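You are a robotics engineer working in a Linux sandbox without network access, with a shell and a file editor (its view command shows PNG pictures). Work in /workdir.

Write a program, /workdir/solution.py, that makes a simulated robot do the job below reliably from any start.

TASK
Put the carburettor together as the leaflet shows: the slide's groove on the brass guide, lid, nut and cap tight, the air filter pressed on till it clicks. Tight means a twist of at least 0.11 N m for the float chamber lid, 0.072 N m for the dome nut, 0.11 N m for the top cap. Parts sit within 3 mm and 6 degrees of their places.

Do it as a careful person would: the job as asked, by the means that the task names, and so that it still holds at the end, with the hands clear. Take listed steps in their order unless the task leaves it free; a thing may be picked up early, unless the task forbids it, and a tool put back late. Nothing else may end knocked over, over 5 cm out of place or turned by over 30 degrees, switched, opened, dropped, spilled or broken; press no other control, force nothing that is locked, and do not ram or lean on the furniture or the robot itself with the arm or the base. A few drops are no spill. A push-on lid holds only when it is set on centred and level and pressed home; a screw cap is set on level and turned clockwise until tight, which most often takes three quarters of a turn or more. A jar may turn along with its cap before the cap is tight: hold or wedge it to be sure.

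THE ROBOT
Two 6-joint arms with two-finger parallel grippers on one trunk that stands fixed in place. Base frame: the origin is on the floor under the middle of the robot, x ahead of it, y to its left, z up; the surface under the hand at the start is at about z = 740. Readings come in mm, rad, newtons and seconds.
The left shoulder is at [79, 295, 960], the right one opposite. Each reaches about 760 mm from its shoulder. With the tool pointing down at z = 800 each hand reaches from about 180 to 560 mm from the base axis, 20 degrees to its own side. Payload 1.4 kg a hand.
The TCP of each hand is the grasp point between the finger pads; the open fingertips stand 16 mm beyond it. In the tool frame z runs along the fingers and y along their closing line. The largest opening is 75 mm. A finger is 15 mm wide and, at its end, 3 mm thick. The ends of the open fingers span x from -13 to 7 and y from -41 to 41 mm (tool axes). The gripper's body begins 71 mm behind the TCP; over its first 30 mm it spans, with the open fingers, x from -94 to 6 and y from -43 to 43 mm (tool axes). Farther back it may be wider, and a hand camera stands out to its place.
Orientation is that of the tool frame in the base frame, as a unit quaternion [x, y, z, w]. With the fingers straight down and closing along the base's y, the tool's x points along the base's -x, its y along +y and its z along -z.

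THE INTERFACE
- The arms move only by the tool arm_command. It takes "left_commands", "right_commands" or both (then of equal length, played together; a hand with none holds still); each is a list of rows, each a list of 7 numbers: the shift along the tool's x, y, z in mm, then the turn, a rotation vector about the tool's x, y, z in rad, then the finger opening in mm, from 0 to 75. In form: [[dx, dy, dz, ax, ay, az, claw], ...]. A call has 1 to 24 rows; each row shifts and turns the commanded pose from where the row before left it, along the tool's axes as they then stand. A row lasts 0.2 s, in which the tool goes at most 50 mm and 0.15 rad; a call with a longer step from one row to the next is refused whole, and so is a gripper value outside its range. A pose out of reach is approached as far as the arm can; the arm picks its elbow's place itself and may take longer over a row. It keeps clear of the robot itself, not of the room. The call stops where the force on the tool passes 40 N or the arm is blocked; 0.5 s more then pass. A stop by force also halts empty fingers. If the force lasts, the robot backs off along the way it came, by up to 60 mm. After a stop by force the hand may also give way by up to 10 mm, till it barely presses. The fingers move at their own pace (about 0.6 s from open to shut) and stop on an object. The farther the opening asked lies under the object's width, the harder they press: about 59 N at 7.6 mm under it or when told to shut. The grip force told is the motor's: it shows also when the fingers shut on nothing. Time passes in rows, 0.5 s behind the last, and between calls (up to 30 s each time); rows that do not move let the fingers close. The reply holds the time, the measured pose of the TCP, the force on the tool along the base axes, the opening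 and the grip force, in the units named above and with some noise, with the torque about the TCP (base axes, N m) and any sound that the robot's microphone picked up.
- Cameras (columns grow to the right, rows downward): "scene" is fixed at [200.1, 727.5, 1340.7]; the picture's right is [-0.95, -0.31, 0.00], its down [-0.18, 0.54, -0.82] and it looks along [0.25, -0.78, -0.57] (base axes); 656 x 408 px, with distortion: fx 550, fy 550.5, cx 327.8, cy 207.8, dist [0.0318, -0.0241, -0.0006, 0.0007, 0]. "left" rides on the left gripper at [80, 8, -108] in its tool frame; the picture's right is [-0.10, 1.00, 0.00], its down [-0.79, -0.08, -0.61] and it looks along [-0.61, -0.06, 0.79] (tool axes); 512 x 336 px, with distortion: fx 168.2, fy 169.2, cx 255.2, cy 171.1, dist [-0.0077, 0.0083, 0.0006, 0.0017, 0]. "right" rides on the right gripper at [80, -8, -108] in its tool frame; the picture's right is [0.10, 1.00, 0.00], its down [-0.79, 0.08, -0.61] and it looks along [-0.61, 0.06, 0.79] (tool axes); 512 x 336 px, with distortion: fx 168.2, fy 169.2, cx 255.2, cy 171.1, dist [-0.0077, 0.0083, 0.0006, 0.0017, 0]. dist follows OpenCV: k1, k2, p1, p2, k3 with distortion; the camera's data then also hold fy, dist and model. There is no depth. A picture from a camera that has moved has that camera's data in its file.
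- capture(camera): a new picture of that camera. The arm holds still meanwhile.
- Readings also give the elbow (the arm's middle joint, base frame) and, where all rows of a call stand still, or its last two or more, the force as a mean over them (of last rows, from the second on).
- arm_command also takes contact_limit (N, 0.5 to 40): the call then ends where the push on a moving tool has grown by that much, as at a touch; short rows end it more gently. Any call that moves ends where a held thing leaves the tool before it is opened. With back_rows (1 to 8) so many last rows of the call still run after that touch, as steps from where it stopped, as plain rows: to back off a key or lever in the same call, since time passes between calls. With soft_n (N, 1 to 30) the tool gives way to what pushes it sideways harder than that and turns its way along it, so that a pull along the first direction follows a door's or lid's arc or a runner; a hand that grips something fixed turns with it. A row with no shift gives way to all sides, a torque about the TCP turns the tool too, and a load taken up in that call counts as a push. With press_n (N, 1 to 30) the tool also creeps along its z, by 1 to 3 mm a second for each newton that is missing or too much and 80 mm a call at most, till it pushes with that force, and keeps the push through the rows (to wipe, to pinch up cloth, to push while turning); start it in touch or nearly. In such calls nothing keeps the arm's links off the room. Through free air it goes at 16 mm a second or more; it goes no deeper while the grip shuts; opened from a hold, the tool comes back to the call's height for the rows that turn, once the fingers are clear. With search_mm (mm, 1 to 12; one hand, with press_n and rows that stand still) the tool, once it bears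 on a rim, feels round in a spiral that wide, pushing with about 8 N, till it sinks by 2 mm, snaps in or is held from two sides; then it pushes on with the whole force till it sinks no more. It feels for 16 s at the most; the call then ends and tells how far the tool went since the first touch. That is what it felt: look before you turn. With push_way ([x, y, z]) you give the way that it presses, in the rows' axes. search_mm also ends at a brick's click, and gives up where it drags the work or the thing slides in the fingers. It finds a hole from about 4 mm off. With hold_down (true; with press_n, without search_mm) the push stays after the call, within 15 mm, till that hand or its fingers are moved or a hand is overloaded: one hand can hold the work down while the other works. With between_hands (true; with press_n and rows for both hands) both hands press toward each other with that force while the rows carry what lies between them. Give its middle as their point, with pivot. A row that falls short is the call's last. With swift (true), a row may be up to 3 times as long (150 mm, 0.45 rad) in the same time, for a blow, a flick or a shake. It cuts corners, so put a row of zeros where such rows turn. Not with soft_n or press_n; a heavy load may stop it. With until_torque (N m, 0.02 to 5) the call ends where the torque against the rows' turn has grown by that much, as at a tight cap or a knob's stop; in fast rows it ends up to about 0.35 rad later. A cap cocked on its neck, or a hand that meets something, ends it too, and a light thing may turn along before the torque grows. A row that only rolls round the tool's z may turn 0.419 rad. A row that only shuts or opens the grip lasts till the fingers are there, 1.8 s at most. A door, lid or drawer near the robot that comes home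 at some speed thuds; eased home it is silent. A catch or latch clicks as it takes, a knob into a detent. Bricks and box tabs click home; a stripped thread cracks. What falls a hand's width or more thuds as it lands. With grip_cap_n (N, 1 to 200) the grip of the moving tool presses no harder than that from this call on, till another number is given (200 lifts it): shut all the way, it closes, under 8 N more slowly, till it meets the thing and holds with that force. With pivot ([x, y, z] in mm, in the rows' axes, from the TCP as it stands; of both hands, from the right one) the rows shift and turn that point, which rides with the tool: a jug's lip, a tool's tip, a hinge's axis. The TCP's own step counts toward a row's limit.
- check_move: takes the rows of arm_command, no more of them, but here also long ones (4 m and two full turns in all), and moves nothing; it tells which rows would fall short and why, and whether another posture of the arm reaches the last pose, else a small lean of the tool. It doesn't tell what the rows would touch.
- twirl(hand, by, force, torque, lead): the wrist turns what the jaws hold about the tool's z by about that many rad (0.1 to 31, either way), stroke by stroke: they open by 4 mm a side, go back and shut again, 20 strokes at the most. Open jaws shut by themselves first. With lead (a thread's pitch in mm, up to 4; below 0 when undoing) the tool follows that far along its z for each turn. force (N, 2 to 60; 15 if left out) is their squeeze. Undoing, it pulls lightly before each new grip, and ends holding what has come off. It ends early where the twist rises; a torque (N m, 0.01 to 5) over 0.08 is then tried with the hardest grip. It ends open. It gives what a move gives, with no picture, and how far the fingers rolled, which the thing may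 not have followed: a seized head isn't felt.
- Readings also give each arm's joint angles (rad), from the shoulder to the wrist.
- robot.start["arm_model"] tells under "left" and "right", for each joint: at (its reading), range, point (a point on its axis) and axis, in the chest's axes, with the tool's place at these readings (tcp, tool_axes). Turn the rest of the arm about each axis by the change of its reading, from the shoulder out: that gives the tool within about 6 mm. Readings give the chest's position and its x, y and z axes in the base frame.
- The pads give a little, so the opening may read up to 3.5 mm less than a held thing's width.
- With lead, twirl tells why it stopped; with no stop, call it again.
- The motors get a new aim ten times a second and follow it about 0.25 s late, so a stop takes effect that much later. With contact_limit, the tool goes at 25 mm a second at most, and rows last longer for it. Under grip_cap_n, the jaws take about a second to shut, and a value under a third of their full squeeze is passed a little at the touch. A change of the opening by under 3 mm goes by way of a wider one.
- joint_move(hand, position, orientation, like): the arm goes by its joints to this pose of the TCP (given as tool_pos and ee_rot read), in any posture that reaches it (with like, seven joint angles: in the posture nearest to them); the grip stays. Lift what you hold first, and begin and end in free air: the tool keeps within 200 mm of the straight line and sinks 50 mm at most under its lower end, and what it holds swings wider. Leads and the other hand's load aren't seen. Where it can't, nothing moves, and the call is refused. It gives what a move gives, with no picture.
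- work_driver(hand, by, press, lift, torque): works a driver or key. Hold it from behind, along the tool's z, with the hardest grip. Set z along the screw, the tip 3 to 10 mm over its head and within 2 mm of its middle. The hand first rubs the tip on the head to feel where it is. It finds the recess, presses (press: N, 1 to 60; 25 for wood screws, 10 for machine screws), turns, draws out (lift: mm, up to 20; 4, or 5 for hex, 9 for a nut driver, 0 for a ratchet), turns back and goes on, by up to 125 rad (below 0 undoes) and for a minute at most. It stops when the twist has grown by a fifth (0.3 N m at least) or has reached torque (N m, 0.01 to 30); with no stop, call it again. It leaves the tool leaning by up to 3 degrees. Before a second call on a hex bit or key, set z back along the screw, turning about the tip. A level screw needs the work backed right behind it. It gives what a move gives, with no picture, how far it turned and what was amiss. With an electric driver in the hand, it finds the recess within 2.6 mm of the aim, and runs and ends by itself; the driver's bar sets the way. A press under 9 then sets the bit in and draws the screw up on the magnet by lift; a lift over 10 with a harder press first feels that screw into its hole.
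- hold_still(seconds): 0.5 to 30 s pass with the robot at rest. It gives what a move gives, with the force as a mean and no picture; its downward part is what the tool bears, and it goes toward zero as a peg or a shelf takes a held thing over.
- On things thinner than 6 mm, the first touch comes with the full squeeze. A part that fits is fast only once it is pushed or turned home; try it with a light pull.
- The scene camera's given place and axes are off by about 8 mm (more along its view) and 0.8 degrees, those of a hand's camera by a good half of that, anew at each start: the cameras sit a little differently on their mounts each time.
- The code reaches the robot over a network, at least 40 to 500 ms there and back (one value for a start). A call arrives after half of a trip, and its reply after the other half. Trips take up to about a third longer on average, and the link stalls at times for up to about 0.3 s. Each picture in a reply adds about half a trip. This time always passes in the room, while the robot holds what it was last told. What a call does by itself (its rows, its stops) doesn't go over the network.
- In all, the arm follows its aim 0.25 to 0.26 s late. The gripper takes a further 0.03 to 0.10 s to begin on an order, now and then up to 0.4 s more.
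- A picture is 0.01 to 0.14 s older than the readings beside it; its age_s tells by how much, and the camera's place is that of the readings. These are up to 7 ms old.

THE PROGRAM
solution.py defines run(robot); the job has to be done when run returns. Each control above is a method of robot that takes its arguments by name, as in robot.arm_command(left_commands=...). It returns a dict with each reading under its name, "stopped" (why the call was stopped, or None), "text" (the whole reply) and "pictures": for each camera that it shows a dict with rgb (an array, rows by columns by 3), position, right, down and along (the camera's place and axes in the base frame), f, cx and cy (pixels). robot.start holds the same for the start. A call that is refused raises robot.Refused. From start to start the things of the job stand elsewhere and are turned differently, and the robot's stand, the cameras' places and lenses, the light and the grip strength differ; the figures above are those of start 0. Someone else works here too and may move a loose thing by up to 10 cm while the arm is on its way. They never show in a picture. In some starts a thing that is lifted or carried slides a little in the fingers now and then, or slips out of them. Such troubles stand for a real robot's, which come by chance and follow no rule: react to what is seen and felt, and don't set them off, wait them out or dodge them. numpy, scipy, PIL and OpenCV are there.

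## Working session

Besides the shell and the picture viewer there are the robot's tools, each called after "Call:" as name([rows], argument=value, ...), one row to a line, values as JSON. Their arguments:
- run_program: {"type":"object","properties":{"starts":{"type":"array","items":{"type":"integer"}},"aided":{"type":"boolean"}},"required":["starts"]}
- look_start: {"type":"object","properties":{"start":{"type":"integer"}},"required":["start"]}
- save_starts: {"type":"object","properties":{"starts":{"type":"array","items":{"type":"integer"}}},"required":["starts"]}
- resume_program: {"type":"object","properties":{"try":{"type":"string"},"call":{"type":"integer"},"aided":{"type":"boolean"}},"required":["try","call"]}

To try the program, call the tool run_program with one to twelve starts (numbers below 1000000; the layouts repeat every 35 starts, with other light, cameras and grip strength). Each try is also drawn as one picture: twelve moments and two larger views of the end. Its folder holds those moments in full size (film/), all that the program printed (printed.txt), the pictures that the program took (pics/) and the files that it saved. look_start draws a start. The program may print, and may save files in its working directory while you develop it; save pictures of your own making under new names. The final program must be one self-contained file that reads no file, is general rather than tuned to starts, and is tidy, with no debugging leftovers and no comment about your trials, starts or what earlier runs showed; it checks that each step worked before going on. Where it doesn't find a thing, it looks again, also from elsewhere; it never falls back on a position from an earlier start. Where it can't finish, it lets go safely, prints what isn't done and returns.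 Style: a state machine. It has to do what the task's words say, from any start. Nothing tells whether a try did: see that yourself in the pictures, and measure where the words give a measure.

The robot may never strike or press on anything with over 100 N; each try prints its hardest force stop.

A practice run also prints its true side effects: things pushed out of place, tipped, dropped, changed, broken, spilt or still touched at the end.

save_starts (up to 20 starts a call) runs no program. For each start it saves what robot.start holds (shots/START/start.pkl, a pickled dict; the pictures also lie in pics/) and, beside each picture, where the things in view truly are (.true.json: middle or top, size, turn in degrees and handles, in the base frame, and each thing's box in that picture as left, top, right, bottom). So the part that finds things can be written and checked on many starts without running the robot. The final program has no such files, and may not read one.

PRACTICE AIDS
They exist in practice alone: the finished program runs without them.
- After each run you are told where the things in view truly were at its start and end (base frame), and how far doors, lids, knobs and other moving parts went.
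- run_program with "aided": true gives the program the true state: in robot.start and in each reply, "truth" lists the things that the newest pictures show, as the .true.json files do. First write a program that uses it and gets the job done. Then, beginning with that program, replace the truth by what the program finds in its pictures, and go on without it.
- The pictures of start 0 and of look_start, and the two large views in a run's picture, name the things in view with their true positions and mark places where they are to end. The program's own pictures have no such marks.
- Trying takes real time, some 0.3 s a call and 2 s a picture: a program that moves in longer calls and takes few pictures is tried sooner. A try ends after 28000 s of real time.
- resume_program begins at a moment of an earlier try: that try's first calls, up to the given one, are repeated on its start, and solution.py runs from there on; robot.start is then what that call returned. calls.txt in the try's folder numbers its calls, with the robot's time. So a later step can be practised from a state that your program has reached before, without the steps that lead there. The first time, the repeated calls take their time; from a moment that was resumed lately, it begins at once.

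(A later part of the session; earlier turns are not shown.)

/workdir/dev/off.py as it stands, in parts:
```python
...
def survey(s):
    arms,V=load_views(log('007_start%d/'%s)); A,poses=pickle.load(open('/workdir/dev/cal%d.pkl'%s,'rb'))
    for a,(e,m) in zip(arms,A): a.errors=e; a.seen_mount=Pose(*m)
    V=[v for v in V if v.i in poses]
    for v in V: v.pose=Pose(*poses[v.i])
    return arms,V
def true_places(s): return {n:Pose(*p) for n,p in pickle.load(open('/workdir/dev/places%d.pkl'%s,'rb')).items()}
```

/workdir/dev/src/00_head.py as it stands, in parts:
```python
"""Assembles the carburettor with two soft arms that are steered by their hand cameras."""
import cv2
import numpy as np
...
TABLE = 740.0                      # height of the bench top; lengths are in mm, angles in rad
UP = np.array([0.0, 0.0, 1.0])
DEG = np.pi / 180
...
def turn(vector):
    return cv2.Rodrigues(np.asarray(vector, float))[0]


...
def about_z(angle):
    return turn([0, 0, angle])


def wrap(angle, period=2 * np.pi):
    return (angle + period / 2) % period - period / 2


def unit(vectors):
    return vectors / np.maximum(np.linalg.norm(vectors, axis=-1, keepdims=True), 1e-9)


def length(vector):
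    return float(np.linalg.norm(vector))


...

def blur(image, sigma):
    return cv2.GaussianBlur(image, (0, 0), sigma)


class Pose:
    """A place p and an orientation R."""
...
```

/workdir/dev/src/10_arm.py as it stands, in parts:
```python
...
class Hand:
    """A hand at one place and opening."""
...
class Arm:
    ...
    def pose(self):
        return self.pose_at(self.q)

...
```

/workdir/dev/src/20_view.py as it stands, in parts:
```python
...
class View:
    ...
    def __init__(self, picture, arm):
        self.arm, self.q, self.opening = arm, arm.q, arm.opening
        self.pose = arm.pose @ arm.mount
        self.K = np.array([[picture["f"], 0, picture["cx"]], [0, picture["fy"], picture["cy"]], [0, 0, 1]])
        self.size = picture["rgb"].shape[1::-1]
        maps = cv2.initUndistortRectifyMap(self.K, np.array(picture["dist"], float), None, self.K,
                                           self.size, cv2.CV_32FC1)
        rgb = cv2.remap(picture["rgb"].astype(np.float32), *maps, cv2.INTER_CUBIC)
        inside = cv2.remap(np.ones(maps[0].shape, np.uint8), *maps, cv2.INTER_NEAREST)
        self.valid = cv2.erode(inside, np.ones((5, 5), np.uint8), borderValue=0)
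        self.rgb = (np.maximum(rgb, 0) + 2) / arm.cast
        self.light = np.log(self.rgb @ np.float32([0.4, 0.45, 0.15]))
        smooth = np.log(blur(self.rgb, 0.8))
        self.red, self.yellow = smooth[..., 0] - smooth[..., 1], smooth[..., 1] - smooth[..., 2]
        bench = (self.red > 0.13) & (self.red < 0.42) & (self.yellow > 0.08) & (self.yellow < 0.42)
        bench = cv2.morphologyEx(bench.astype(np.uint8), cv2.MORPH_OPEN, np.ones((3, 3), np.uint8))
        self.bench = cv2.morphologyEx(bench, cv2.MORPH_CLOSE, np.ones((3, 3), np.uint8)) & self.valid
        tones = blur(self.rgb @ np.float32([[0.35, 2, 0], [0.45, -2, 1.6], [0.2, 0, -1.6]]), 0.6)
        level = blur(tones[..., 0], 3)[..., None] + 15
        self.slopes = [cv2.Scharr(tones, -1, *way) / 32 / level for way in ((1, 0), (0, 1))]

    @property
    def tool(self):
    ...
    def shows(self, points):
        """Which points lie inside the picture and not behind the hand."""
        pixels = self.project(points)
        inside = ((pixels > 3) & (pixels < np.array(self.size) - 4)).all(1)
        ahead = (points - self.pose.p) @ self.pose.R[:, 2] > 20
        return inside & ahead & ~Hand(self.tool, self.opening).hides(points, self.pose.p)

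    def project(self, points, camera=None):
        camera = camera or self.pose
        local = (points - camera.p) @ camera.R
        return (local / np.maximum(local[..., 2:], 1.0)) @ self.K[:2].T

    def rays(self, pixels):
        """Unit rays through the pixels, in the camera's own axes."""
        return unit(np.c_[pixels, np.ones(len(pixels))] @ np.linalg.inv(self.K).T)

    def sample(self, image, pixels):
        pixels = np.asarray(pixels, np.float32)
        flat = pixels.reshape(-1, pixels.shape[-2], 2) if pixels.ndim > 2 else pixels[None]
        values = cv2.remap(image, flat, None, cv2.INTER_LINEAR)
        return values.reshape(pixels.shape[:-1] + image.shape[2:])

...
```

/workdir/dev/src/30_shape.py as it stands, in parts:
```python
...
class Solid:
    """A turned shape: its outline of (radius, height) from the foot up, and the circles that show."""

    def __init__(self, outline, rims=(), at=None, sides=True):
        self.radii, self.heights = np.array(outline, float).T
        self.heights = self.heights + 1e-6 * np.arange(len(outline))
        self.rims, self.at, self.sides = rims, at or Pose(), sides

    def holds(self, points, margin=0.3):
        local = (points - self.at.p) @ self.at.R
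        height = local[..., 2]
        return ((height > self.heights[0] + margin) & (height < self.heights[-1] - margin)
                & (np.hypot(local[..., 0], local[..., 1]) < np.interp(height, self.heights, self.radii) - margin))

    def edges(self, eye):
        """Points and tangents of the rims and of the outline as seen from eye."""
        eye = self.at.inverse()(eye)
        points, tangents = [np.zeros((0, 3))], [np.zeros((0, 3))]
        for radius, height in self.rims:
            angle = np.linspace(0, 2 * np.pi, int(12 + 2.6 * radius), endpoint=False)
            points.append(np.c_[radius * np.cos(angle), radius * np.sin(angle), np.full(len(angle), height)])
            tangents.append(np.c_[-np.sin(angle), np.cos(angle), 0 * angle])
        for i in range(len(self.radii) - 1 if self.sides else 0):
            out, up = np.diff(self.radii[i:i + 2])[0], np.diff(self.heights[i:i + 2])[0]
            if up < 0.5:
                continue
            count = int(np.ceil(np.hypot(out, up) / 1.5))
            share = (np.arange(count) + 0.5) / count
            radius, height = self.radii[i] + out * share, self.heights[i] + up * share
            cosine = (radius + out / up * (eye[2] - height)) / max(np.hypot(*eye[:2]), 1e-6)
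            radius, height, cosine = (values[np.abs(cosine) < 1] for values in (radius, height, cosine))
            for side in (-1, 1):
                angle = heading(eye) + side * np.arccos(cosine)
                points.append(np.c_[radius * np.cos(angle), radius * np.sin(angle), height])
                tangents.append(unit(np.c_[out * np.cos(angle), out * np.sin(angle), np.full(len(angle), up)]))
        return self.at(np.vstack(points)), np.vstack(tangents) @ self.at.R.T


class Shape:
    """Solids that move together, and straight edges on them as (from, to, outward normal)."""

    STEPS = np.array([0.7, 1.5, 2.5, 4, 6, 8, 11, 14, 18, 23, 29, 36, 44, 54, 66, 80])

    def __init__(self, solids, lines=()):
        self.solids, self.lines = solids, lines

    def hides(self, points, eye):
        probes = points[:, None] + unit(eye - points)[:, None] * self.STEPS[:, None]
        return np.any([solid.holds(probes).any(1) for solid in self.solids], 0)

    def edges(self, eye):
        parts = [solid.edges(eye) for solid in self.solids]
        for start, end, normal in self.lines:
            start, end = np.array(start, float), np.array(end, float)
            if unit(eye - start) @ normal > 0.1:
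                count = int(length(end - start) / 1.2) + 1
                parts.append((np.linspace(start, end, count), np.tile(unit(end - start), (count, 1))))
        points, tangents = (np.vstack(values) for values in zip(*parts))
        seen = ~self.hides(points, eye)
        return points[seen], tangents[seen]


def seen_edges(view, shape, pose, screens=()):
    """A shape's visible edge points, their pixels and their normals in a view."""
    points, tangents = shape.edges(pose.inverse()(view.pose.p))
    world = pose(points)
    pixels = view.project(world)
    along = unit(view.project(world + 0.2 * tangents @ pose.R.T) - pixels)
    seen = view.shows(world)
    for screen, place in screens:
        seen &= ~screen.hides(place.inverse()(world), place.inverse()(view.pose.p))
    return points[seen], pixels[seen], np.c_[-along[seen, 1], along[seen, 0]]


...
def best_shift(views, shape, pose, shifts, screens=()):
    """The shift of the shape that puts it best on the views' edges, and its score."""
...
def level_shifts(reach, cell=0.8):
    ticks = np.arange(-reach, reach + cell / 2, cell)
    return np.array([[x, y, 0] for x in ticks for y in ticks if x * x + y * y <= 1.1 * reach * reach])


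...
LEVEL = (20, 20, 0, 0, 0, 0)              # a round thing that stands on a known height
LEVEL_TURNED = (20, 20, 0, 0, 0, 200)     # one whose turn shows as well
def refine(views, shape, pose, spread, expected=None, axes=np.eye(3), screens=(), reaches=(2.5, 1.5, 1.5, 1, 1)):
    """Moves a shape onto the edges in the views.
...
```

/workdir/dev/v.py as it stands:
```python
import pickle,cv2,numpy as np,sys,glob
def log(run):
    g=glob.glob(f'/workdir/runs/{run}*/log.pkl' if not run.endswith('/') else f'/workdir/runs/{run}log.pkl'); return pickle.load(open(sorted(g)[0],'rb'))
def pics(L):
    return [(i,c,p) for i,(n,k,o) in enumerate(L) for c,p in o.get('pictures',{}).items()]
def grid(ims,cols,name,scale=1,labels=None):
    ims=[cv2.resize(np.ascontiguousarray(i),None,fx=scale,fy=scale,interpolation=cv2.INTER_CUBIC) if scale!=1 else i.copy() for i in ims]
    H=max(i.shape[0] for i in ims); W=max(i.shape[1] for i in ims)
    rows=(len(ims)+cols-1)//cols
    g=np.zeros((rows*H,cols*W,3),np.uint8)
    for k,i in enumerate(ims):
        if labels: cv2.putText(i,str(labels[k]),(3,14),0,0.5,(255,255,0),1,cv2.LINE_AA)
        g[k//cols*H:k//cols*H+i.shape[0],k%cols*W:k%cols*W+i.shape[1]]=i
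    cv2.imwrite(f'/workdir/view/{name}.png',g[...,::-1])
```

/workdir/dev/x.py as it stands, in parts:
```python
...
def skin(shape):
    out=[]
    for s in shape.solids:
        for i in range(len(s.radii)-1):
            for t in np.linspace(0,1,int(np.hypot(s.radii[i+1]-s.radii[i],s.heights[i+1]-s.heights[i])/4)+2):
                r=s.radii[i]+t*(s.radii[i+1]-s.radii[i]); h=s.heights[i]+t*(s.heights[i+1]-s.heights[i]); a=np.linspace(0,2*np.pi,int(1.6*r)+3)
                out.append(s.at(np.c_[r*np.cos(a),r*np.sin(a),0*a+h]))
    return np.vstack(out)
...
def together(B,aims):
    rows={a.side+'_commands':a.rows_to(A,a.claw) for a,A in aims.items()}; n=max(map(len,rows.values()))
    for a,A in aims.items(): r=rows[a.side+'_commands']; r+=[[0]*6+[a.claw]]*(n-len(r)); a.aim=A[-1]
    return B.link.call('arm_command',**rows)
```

View /workdir/view/a.png

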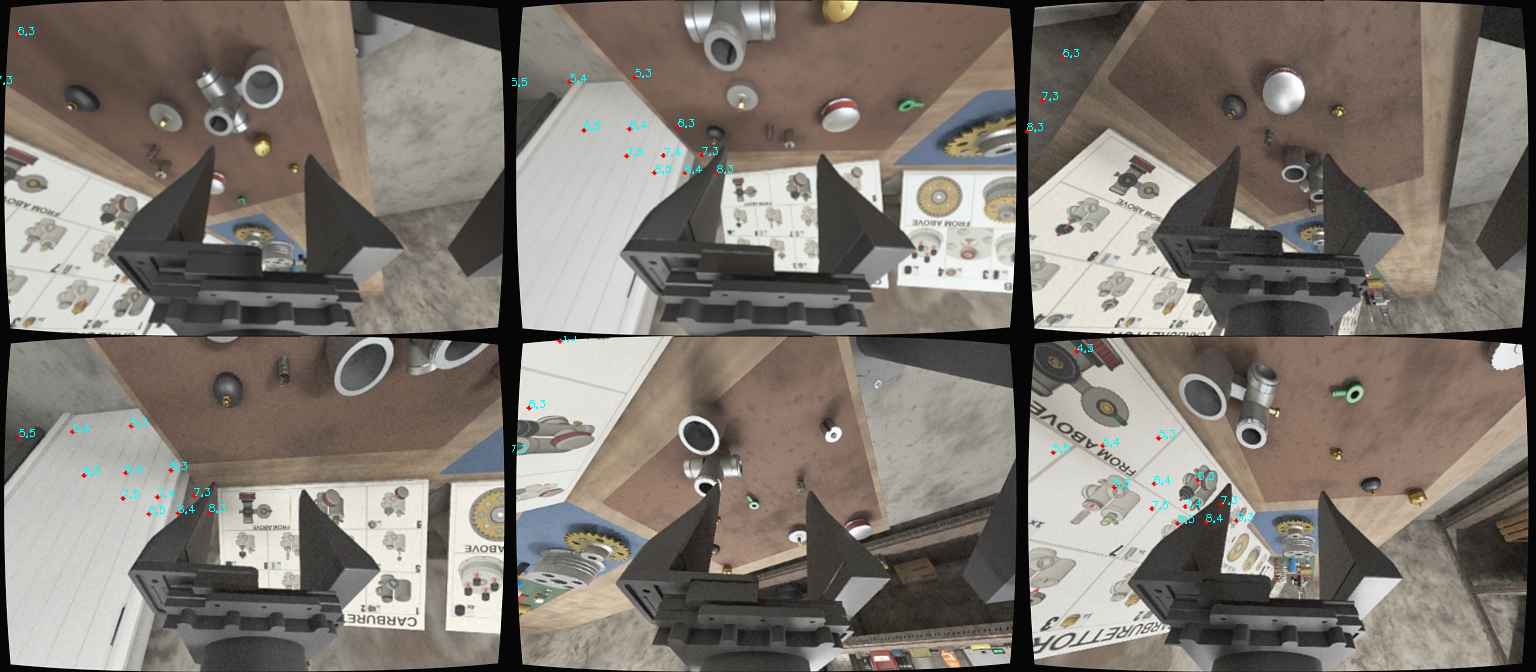

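```bash
cd /workdir/dev; python - <<'E'
import re
s=open('src/30_shape.py').read()
s=s.replace('''    def holds(self, points, margin=0.3):''','''        rings = []
        for ends in zip(outline, outline[1:]):
            for radius, height in np.linspace(*ends, int(length(np.subtract(*ends)) / 4) + 2):
                rings.append(circle(radius, height, int(1.6 * radius) + 3))
        self.skin = self.at(np.vstack(rings))

    def moved(self, pose):
        return Solid(np.c_[self.radii, self.heights], self.rims, pose @ self.at)

    def holds(self, points, margin=0.3):''').replace("self.rims, self.at, self.sides = rims, at or Pose(), sides\n\n","self.rims, self.at = rims, at or Pose()\n")
s=s.replace("rims=(), at=None, sides=True)","rims=(), at=None)").replace("range(len(self.radii) - 1 if self.sides else 0)","range(len(self.radii) - 1)")
s=s.replace('''            angle = np.linspace(0, 2 * np.pi, int(12 + 2.6 * radius), endpoint=False)
            points.append(np.c_[radius * np.cos(angle), radius * np.sin(angle), np.full(len(angle), height)])
            tangents.append(np.c_[-np.sin(angle), np.cos(angle), 0 * angle])
''','''            points.append(circle(radius, height, int(12 + 2.6 * radius)))
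            tangents.append(unit(np.cross(UP, points[-1])))
''')
a=s.index('class Shape:'); b=s.index('def seen_edges')
s=s[:a]+'''class Shape:
    """Solids that move together."""

    STEPS = np.array([0.7, 1.5, 2.5, 4, 6, 8, 11, 14, 18, 23, 29, 36, 44, 54, 66, 80])

    def __init__(self, solids):
        self.solids = solids
        self.skin = np.vstack([solid.skin for solid in solids])
        self.radius = float(np.hypot(*self.skin[:, :2].T).max())
        self.height = float(self.skin[:, 2].max())

    def hides(self, points, eye):
        probes = points[:, None] + unit(eye - points)[:, None] * self.STEPS[:, None]
        return np.any([solid.holds(probes).any(1) for solid in self.solids], 0)

    def edges(self, eye):
        points, tangents = (np.vstack(values) for values in zip(*[solid.edges(eye) for solid in self.solids]))
        seen = ~self.hides(points, eye)
        return points[seen], tangents[seen]


'''+s[b:]
s=s.replace('''    for screen, place in screens:
        seen &=''','''    for screen, place in screens:
        if length((place.p - pose.p)[:2]) < screen.radius + shape.radius + 80:
            seen &=''')
open('src/30_shape.py','w').write(s)
s=open('src/00_head.py').read()
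s=s.replace('''def blur(''','''def circle(radius, height, count):
    angle = np.linspace(0, 2 * np.pi, count, endpoint=False)
    return np.c_[radius * np.cos(angle), radius * np.sin(angle), np.full(count, height)]


def blur(''')
open('src/00_head.py','w').write(s)
s=open('src/20_view.py').read()
s=s.replace('''    def project(self, points, camera=None):''','''    def free_of(self, things):
        """A mask of the pixels in which neither the hand nor one of the things shows."""
        if self.past_hand is None:
            rows, columns = np.mgrid[2:self.size[1]:4, 2:self.size[0]:4]
            far = self.pose(300 * self.rays(np.c_[columns.ravel(), rows.ravel()]))
            hidden = Hand(self.tool, self.opening).hides(far, self.pose.p, 2.5).reshape(rows.shape)
            self.past_hand = cv2.resize(np.uint8(~hidden), self.size) & self.valid
        free = self.past_hand.copy()
        for shape, place in things:
            for solid in shape.solids:
                points = place(solid.skin[::3])
                if ((points - self.pose.p) @ self.pose.R[:, 2]).min() > 15:
                    hull = cv2.convexHull(self.project(points).round().astype(np.int32))
                    cv2.fillConvexPoly(free, hull, 0)
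                    cv2.polylines(free, [hull], True, 0, 2)
        return free.astype(np.float32)

    def likeness(self, colour):
        red, yellow, red_spread, yellow_spread = colour
        return np.exp(-((self.red - red) / red_spread) ** 2 - ((self.yellow - yellow) / yellow_spread) ** 2)

    def project(self, points, camera=None):''')
s=s.replace("for way in ((1, 0), (0, 1))]\n","for way in ((1, 0), (0, 1))]\n        self.past_hand = None\n")
open('src/20_view.py','w').write(s)
E
cat > src/40_parts.py <<'E'
# ---------------------------------------------------------------- the parts

# Colours as log(red / green) and log(green / blue), and how far each may stray.
GREY, BRASS, GREEN = (0.01, 0.03, 0.1, 0.12), (0.22, 0.62, 0.2, 0.22), (-0.6, 0.43, 0.4, 0.3)
RED, WIRE, MAT = (0.95, 0.05, 0.45, 0.3), (0.11, 0.1, 0.08, 0.07), (0.27, 0.17, 0.08, 0.07)


class Mark:
    """A round patch of one colour on a part; the colour is not expected around it."""

    def __init__(self, colour, height, radius, x=0.0, around=0.6):
        inside = np.vstack([[0, 0, height], circle(0.7 * radius, height, 6)])
        self.colour, self.around = colour, around
        self.points = np.vstack([inside, circle(radius + 4, height, 8)]) + [x, 0, 0]


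@dataclass
class Part:
    """What a part looks like, how it is held and where it goes; places are in the body's frame."""
    name: str
    shape: Shape
    marks: list
    width: float                 # between the fingers
    grip: float                  # height of the grasp point over the part's foot
    force: float                 # of the grip, N
    seat: tuple = (0, 0, 0)      # of its foot when it is home
    mouth: float = 0.0           # height at which its foot meets the bore, stud or thread
    depth: float = 0.0           # how far the hand takes it past the mouth
    thread: float = 0.0          # rad from the first bite to its seat
    keyed: bool = False          # whether its turn matters


ALONG_X, ALONG_Y = turn([0, np.pi / 2, 0]), turn([-np.pi / 2, 0, 0])

# The body's origin is under the tower; x points to the brass screw and the guide, -y out of the intake.
CHAMBER, TUBE_HEIGHT, TUBE_END = -46.0, 33.7, 34.0
DOME = [(6.3 * np.cos(a), 9.7 + 6.3 * np.sin(a)) for a in np.linspace(0, np.pi / 2, 7)]

BODY = Part("body", Shape([
    Solid([(19.3, 0), (19.7, 50)], [(19.7, 50), (15.3, 50), (19.3, 0)], Pose([CHAMBER, 0, 0])),
    Solid([(16, 0), (16, 5), (13.6, 14), (13.6, 76)], [(13.6, 76), (8.8, 76), (16, 0)]),
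    Solid([(11.4, -TUBE_END), (12.4, -33), (12.4, -27), (13.2, -27), (13.2, 25.5), (14.1, 25.5), (14.1, 32),
           (12.1, TUBE_END)],
          [(8.7, -TUBE_END), (11.4, -TUBE_END), (13.2, -27), (14.1, 25.5), (9, TUBE_END), (12.1, TUBE_END)],
          Pose([0, 0, TUBE_HEIGHT], ALONG_Y)),
    Solid([(2, 12), (2, 20), (4.3, 20), (4.3, 24.4)], [(4.3, 24.4)], Pose([0, 0, 28.8], ALONG_X))]),
    [Mark(GREY, 75, 13.6, around=0.4), Mark(GREY, 49, 19.7, CHAMBER), Mark(GREY, 40, 13.6, around=0)],
    width=27.2, grip=73, force=55, keyed=True)
FLOAT = Part("float", Shape([
    Solid([(11, 0), (13.7, 2.8), (13.7, 22.6), (11, 26), (1, 26), (1, 36)], [(13.7, 2.8), (13.7, 22.6), (11, 26)])]),
    [Mark(BRASS, 22, 13.7)], width=27.4, grip=28, force=25, seat=(CHAMBER, 0, 12), mouth=50, depth=8)
LID = Part("lid", Shape([
    Solid([(15, 0), (15, 5.2), (20.8, 5.2), (20.8, 13.6), (9, 13.6), (9, 14.8), (3.8, 14.8), (3.8, 34)],
          [(20.8, 5.2), (20.8, 13.6), (3.8, 34)])]),
    [Mark(GREY, 13, 20.8), Mark(BRASS, 28, 3, around=0.3)],
    width=41.6, grip=22, force=45, seat=(CHAMBER, 0, 45), mouth=50, depth=2, thread=1130 * DEG)
UNION = Part("union", Shape([
    Solid([(8.8, 0), (8.8, 9.9), (8.1, 10.8)], [(8.8, 0), (8.8, 9.9), (3.9, 10.8)]),
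    Solid([(2.7, -23), (2.7, -8)], [(2.7, -23)], Pose([0, 0, 5.8], ALONG_X))]),
    [Mark(GREEN, 8, 8.8), Mark(GREEN, 6, 2.5, -17, around=0.3)],
    width=17.6, grip=18.5, force=25, seat=(CHAMBER, 0, 61), mouth=79, depth=16, keyed=True)
NUT = Part("nut", Shape([Solid([(7.4, 0), (7.4, 9)] + DOME, [(7.4, 0)])]),
           [Mark(BRASS, 8, 7)], width=15, grip=18, force=45, seat=(CHAMBER, 0, 74), mouth=79, depth=1,
           thread=1300 * DEG)
SLIDE = Part("slide", Shape([Solid([(8.5, 0), (8.5, 30), (2.9, 30), (2.9, 33)], [(8.5, 0), (8.5, 30)])]),
             [Mark(GREY, 30, 8.5, around=0.8)],
             width=17, grip=36, force=25, seat=(0, 0, 24), mouth=76, depth=15, keyed=True)
SPRING = Part("spring", Shape([Solid([(6, 0), (6, 30)], [(5.5, 0), (5.5, 30)])]),
              [Mark(WIRE, 25, 5.5), Mark(WIRE, 8, 5.5)], width=12, grip=35, force=12, seat=(0, 0, 54), mouth=76,
              depth=13)
CAP = Part("cap", Shape([
    Solid([(16.6, 0), (16.6, 9.6), (13.2, 14), (9.2, 18), (3.5, 20), (3.5, 25), (2.2, 25), (2.2, 29)],
          [(16.6, 0), (16.6, 9.6)])]),
    [Mark(GREY, 9, 16.6), Mark(BRASS, 24, 2.5, around=0.3)],
    width=33.2, grip=18, force=45, seat=(0, 0, 70), mouth=76, depth=3, thread=1070 * DEG)
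FILTER = Part("filter", Shape([
    Solid([(17, 0), (17, 9.6), (24.6, 9.6), (24.6, 10.8), (23.7, 10.8), (23.7, 25), (24.6, 25), (24.6, 26),
           (12, 27.3), (0, 28)], [(24.6, 9.6), (24.6, 25.5)])]),
    [Mark(GREY, 26, 24.6, around=0.8)], width=48, grip=28, force=50, seat=(0, -27, TUBE_HEIGHT))

STEPS = [FLOAT, LID, UNION, NUT, SLIDE, SPRING, CAP, FILTER]           # in the leaflet's order
BY_LOOKS = [BODY, FILTER, UNION, LID, CAP, FLOAT, NUT, SLIDE, SPRING]  # the easiest to tell first


# ---------------------------------------------------------------- finding parts

def colour_scores(views, masks, marks, centres, yaw=0.0):
    """How well the marks' colours show with the part at each of the centres."""
    scores = []
    for mark in marks:
        points = centres[:, None] + mark.points @ about_z(yaw).T
        sums, counts = 0, 0
        for view, free in zip(views, masks):
            seen = view.sample(np.dstack([view.likeness(mark.colour) * free, free]), view.project(points))
            nearness = (200 / np.linalg.norm(centres - view.pose.p, axis=1))[:, None] ** 2
            sums, counts = sums + seen[..., 0] * nearness, counts + seen[..., 1] * nearness
        inside, around = (sums[:, part].sum(1) / (counts[:, part].sum(1) + 0.5) for part in (slice(7), slice(7, 15)))
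        scores.append(np.maximum(inside - mark.around * around, 0))
    return np.array(scores)


def spread_for(part):
    return LEVEL_TURNED if part in (BODY, UNION) else LEVEL


def find(views, part, shape, centres, known):
    """The likeliest place of a standing part among the centres, and how sure that is."""
    masks = [view.free_of(known) for view in views]
    first = colour_scores(views, masks, part.marks[:1], centres)[0]
    peaks = []
    while len(peaks) < 10 and first.max(initial=0) > 0.12:
        peaks.append(centres[first.argmax()])
        first[np.linalg.norm(centres - peaks[-1], axis=1) < 14] = 0
    best = (None, 0.0)
    yaws = np.arange(0, 360, 10) * DEG if spread_for(part) is LEVEL_TURNED else [0.0]
    scores = np.array([colour_scores(views, masks, part.marks, np.array(peaks), yaw).mean(0) for yaw in yaws if peaks])
    for i, peak in enumerate(peaks):
        near = nearest_views(views, peak + UP * shape.height / 2)
        place = Pose(peak, about_z(yaws[scores[:, i].argmax()]))
        place = best_shift(near, shape, place, level_shifts(3 + shape.radius / 6, 1.3), known)[0]
        place, share = refine(near, shape, place, spread_for(part), screens=known)
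        sure = share * colour_scores(views, masks, part.marks, place.p[None], place.yaw).mean()
        best = max(best, (place, sure), key=lambda found: found[1])
        if DEBUG: DEBUG.append((part.name, place, share, sure))
    return best


def nearest_views(views, point, count=5):
    return sorted((view for view in views if view.shows(point[None])[0]),
                  key=lambda view: length(view.pose.p - point))[:count]


E
sed -i 's/^import cv2$/from dataclasses import dataclass\n\nimport cv2/' src/00_head.py; sed -i 's/^@dataclass$/@dataclass(eq=False)/' src/40_parts.py
cat > t17.py <<'E'
from off import *
import off
for s in map(int,sys.argv[1:]):
    t=time.time(); arms,V=survey(s); PL=true_places(s); known=[]; out=''
    C=np.array([[x,y,TABLE] for x in range(160,740,4) for y in range(-320,320,4)],float)
    for part in BY_LOOKS:
        off.DEBUG=D=[0]; P,sure=find(V,part,part.shape,C,known); T=PL[part.name]
        good=[d for d in D[1:] if length(d[1].p-T.p)<3]; bad=[d[3] for d in D[1:] if length(d[1].p-T.p)>12]
        e=length(P.p-T.p) if P else 999; out+=' %s %.2f/%.2f%s'%(part.name[:3],max([d[3] for d in good],default=0),max(bad,default=0),'' if e<1.5 and (part not in(BODY,UNION) or abs(wrap(P.yaw-T.yaw))<.06) else ' ERR%.0f'%e)
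        known.append((part.shape,P if e<3 else T))
    print(s,out,'%.0fs'%(time.time()-t))
E
export OMP_NUM_THREADS=1; python t17.py 0 1 9 13 16 17 & python t17.py 19 20 21 23 31 33; wait
```

```text
19  bod 0.22/0.12 ERR0 fil 0.60/0.12 uni 0.46/0.05 lid 0.33/0.05 cap 0.41/0.05 flo 0.32/0.06 nut 0.29/0.06 sli 0.47/0.05 spr 0.34/0.03 9s
20  bod 0.21/0.10 ERR0 fil 0.58/0.12 uni 0.44/0.02 lid 0.33/0.08 cap 0.48/0.05 flo 0.33/0.03 nut 0.26/0.03 sli 0.38/0.09 spr 0.32/0.07 8s
21  bod 0.42/0.06 fil 0.58/0.08 uni 0.54/0.07 lid 0.41/0.08 cap 0.37/0.05 flo 0.41/0.06 nut 0.27/0.08 sli 0.39/0.10 spr 0.35/0.06 8s
23  bod 0.38/0.05 fil 0.68/0.11 uni 0.44/0.10 lid 0.27/0.06 cap 0.45/0.07 flo 0.37/0.09 nut 0.30/0.04 sli 0.40/0.21 spr 0.29/0.05 8s
31  bod 0.31/0.05 fil 0.55/0.11 uni 0.39/0.04 lid 0.20/0.05 cap 0.40/0.05 flo 0.39/0.02 nut 0.17/0.00 sli 0.26/0.06 spr 0.00/0.05 ERR202 8s
33  bod 0.38/0.06 fil 0.68/0.11 uni 0.53/0.06 lid 0.45/0.07 cap 0.44/0.05 flo 0.38/0.06 nut 0.25/0.06 sli 0.44/0.08 spr 0.27/0.01 8s
0  bod 0.38/0.07 fil 0.62/0.05 uni 0.38/0.08 lid 0.25/0.06 cap 0.46/0.06 flo 0.43/0.02 nut 0.27/0.00 sli 0.46/0.08 spr 0.36/0.04 8s
1  bod 0.42/0.07 fil 0.50/0.09 uni 0.47/0.10 lid 0.41/0.07 cap 0.38/0.04 flo 0.47/0.06 nut 0.33/0.12 sli 0.36/0.10 spr 0.28/0.04 9s
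9  bod 0.36/0.05 fil 0.63/0.09 uni 0.42/0.08 lid 0.22/0.05 cap 0.40/0.05 flo 0.39/0.08 nut 0.18/0.09 sli 0.25/0.06 spr 0.29/0.02 8s
13  bod 0.41/0.06 fil 0.63/0.07 uni 0.55/0.08 lid 0.26/0.06 cap 0.45/0.05 flo 0.50/0.05 nut 0.19/0.08 sli 0.43/0.06 spr 0.35/0.10 8s
16  bod 0.36/0.04 fil 0.49/0.17 uni 0.38/0.02 lid 0.24/0.08 cap 0.45/0.04 flo 0.44/0.08 nut 0.27/0.11 sli 0.34/0.06 spr 0.28/0.06 8s
17  bod 0.21/0.17 ERR0 fil 0.62/0.11 uni 0.53/0.07 lid 0.26/0.08 cap 0.46/0.09 flo 0.37/0.07 nut 0.27/0.08 sli 0.28/0.11 spr 0.24/0.08 9s
```

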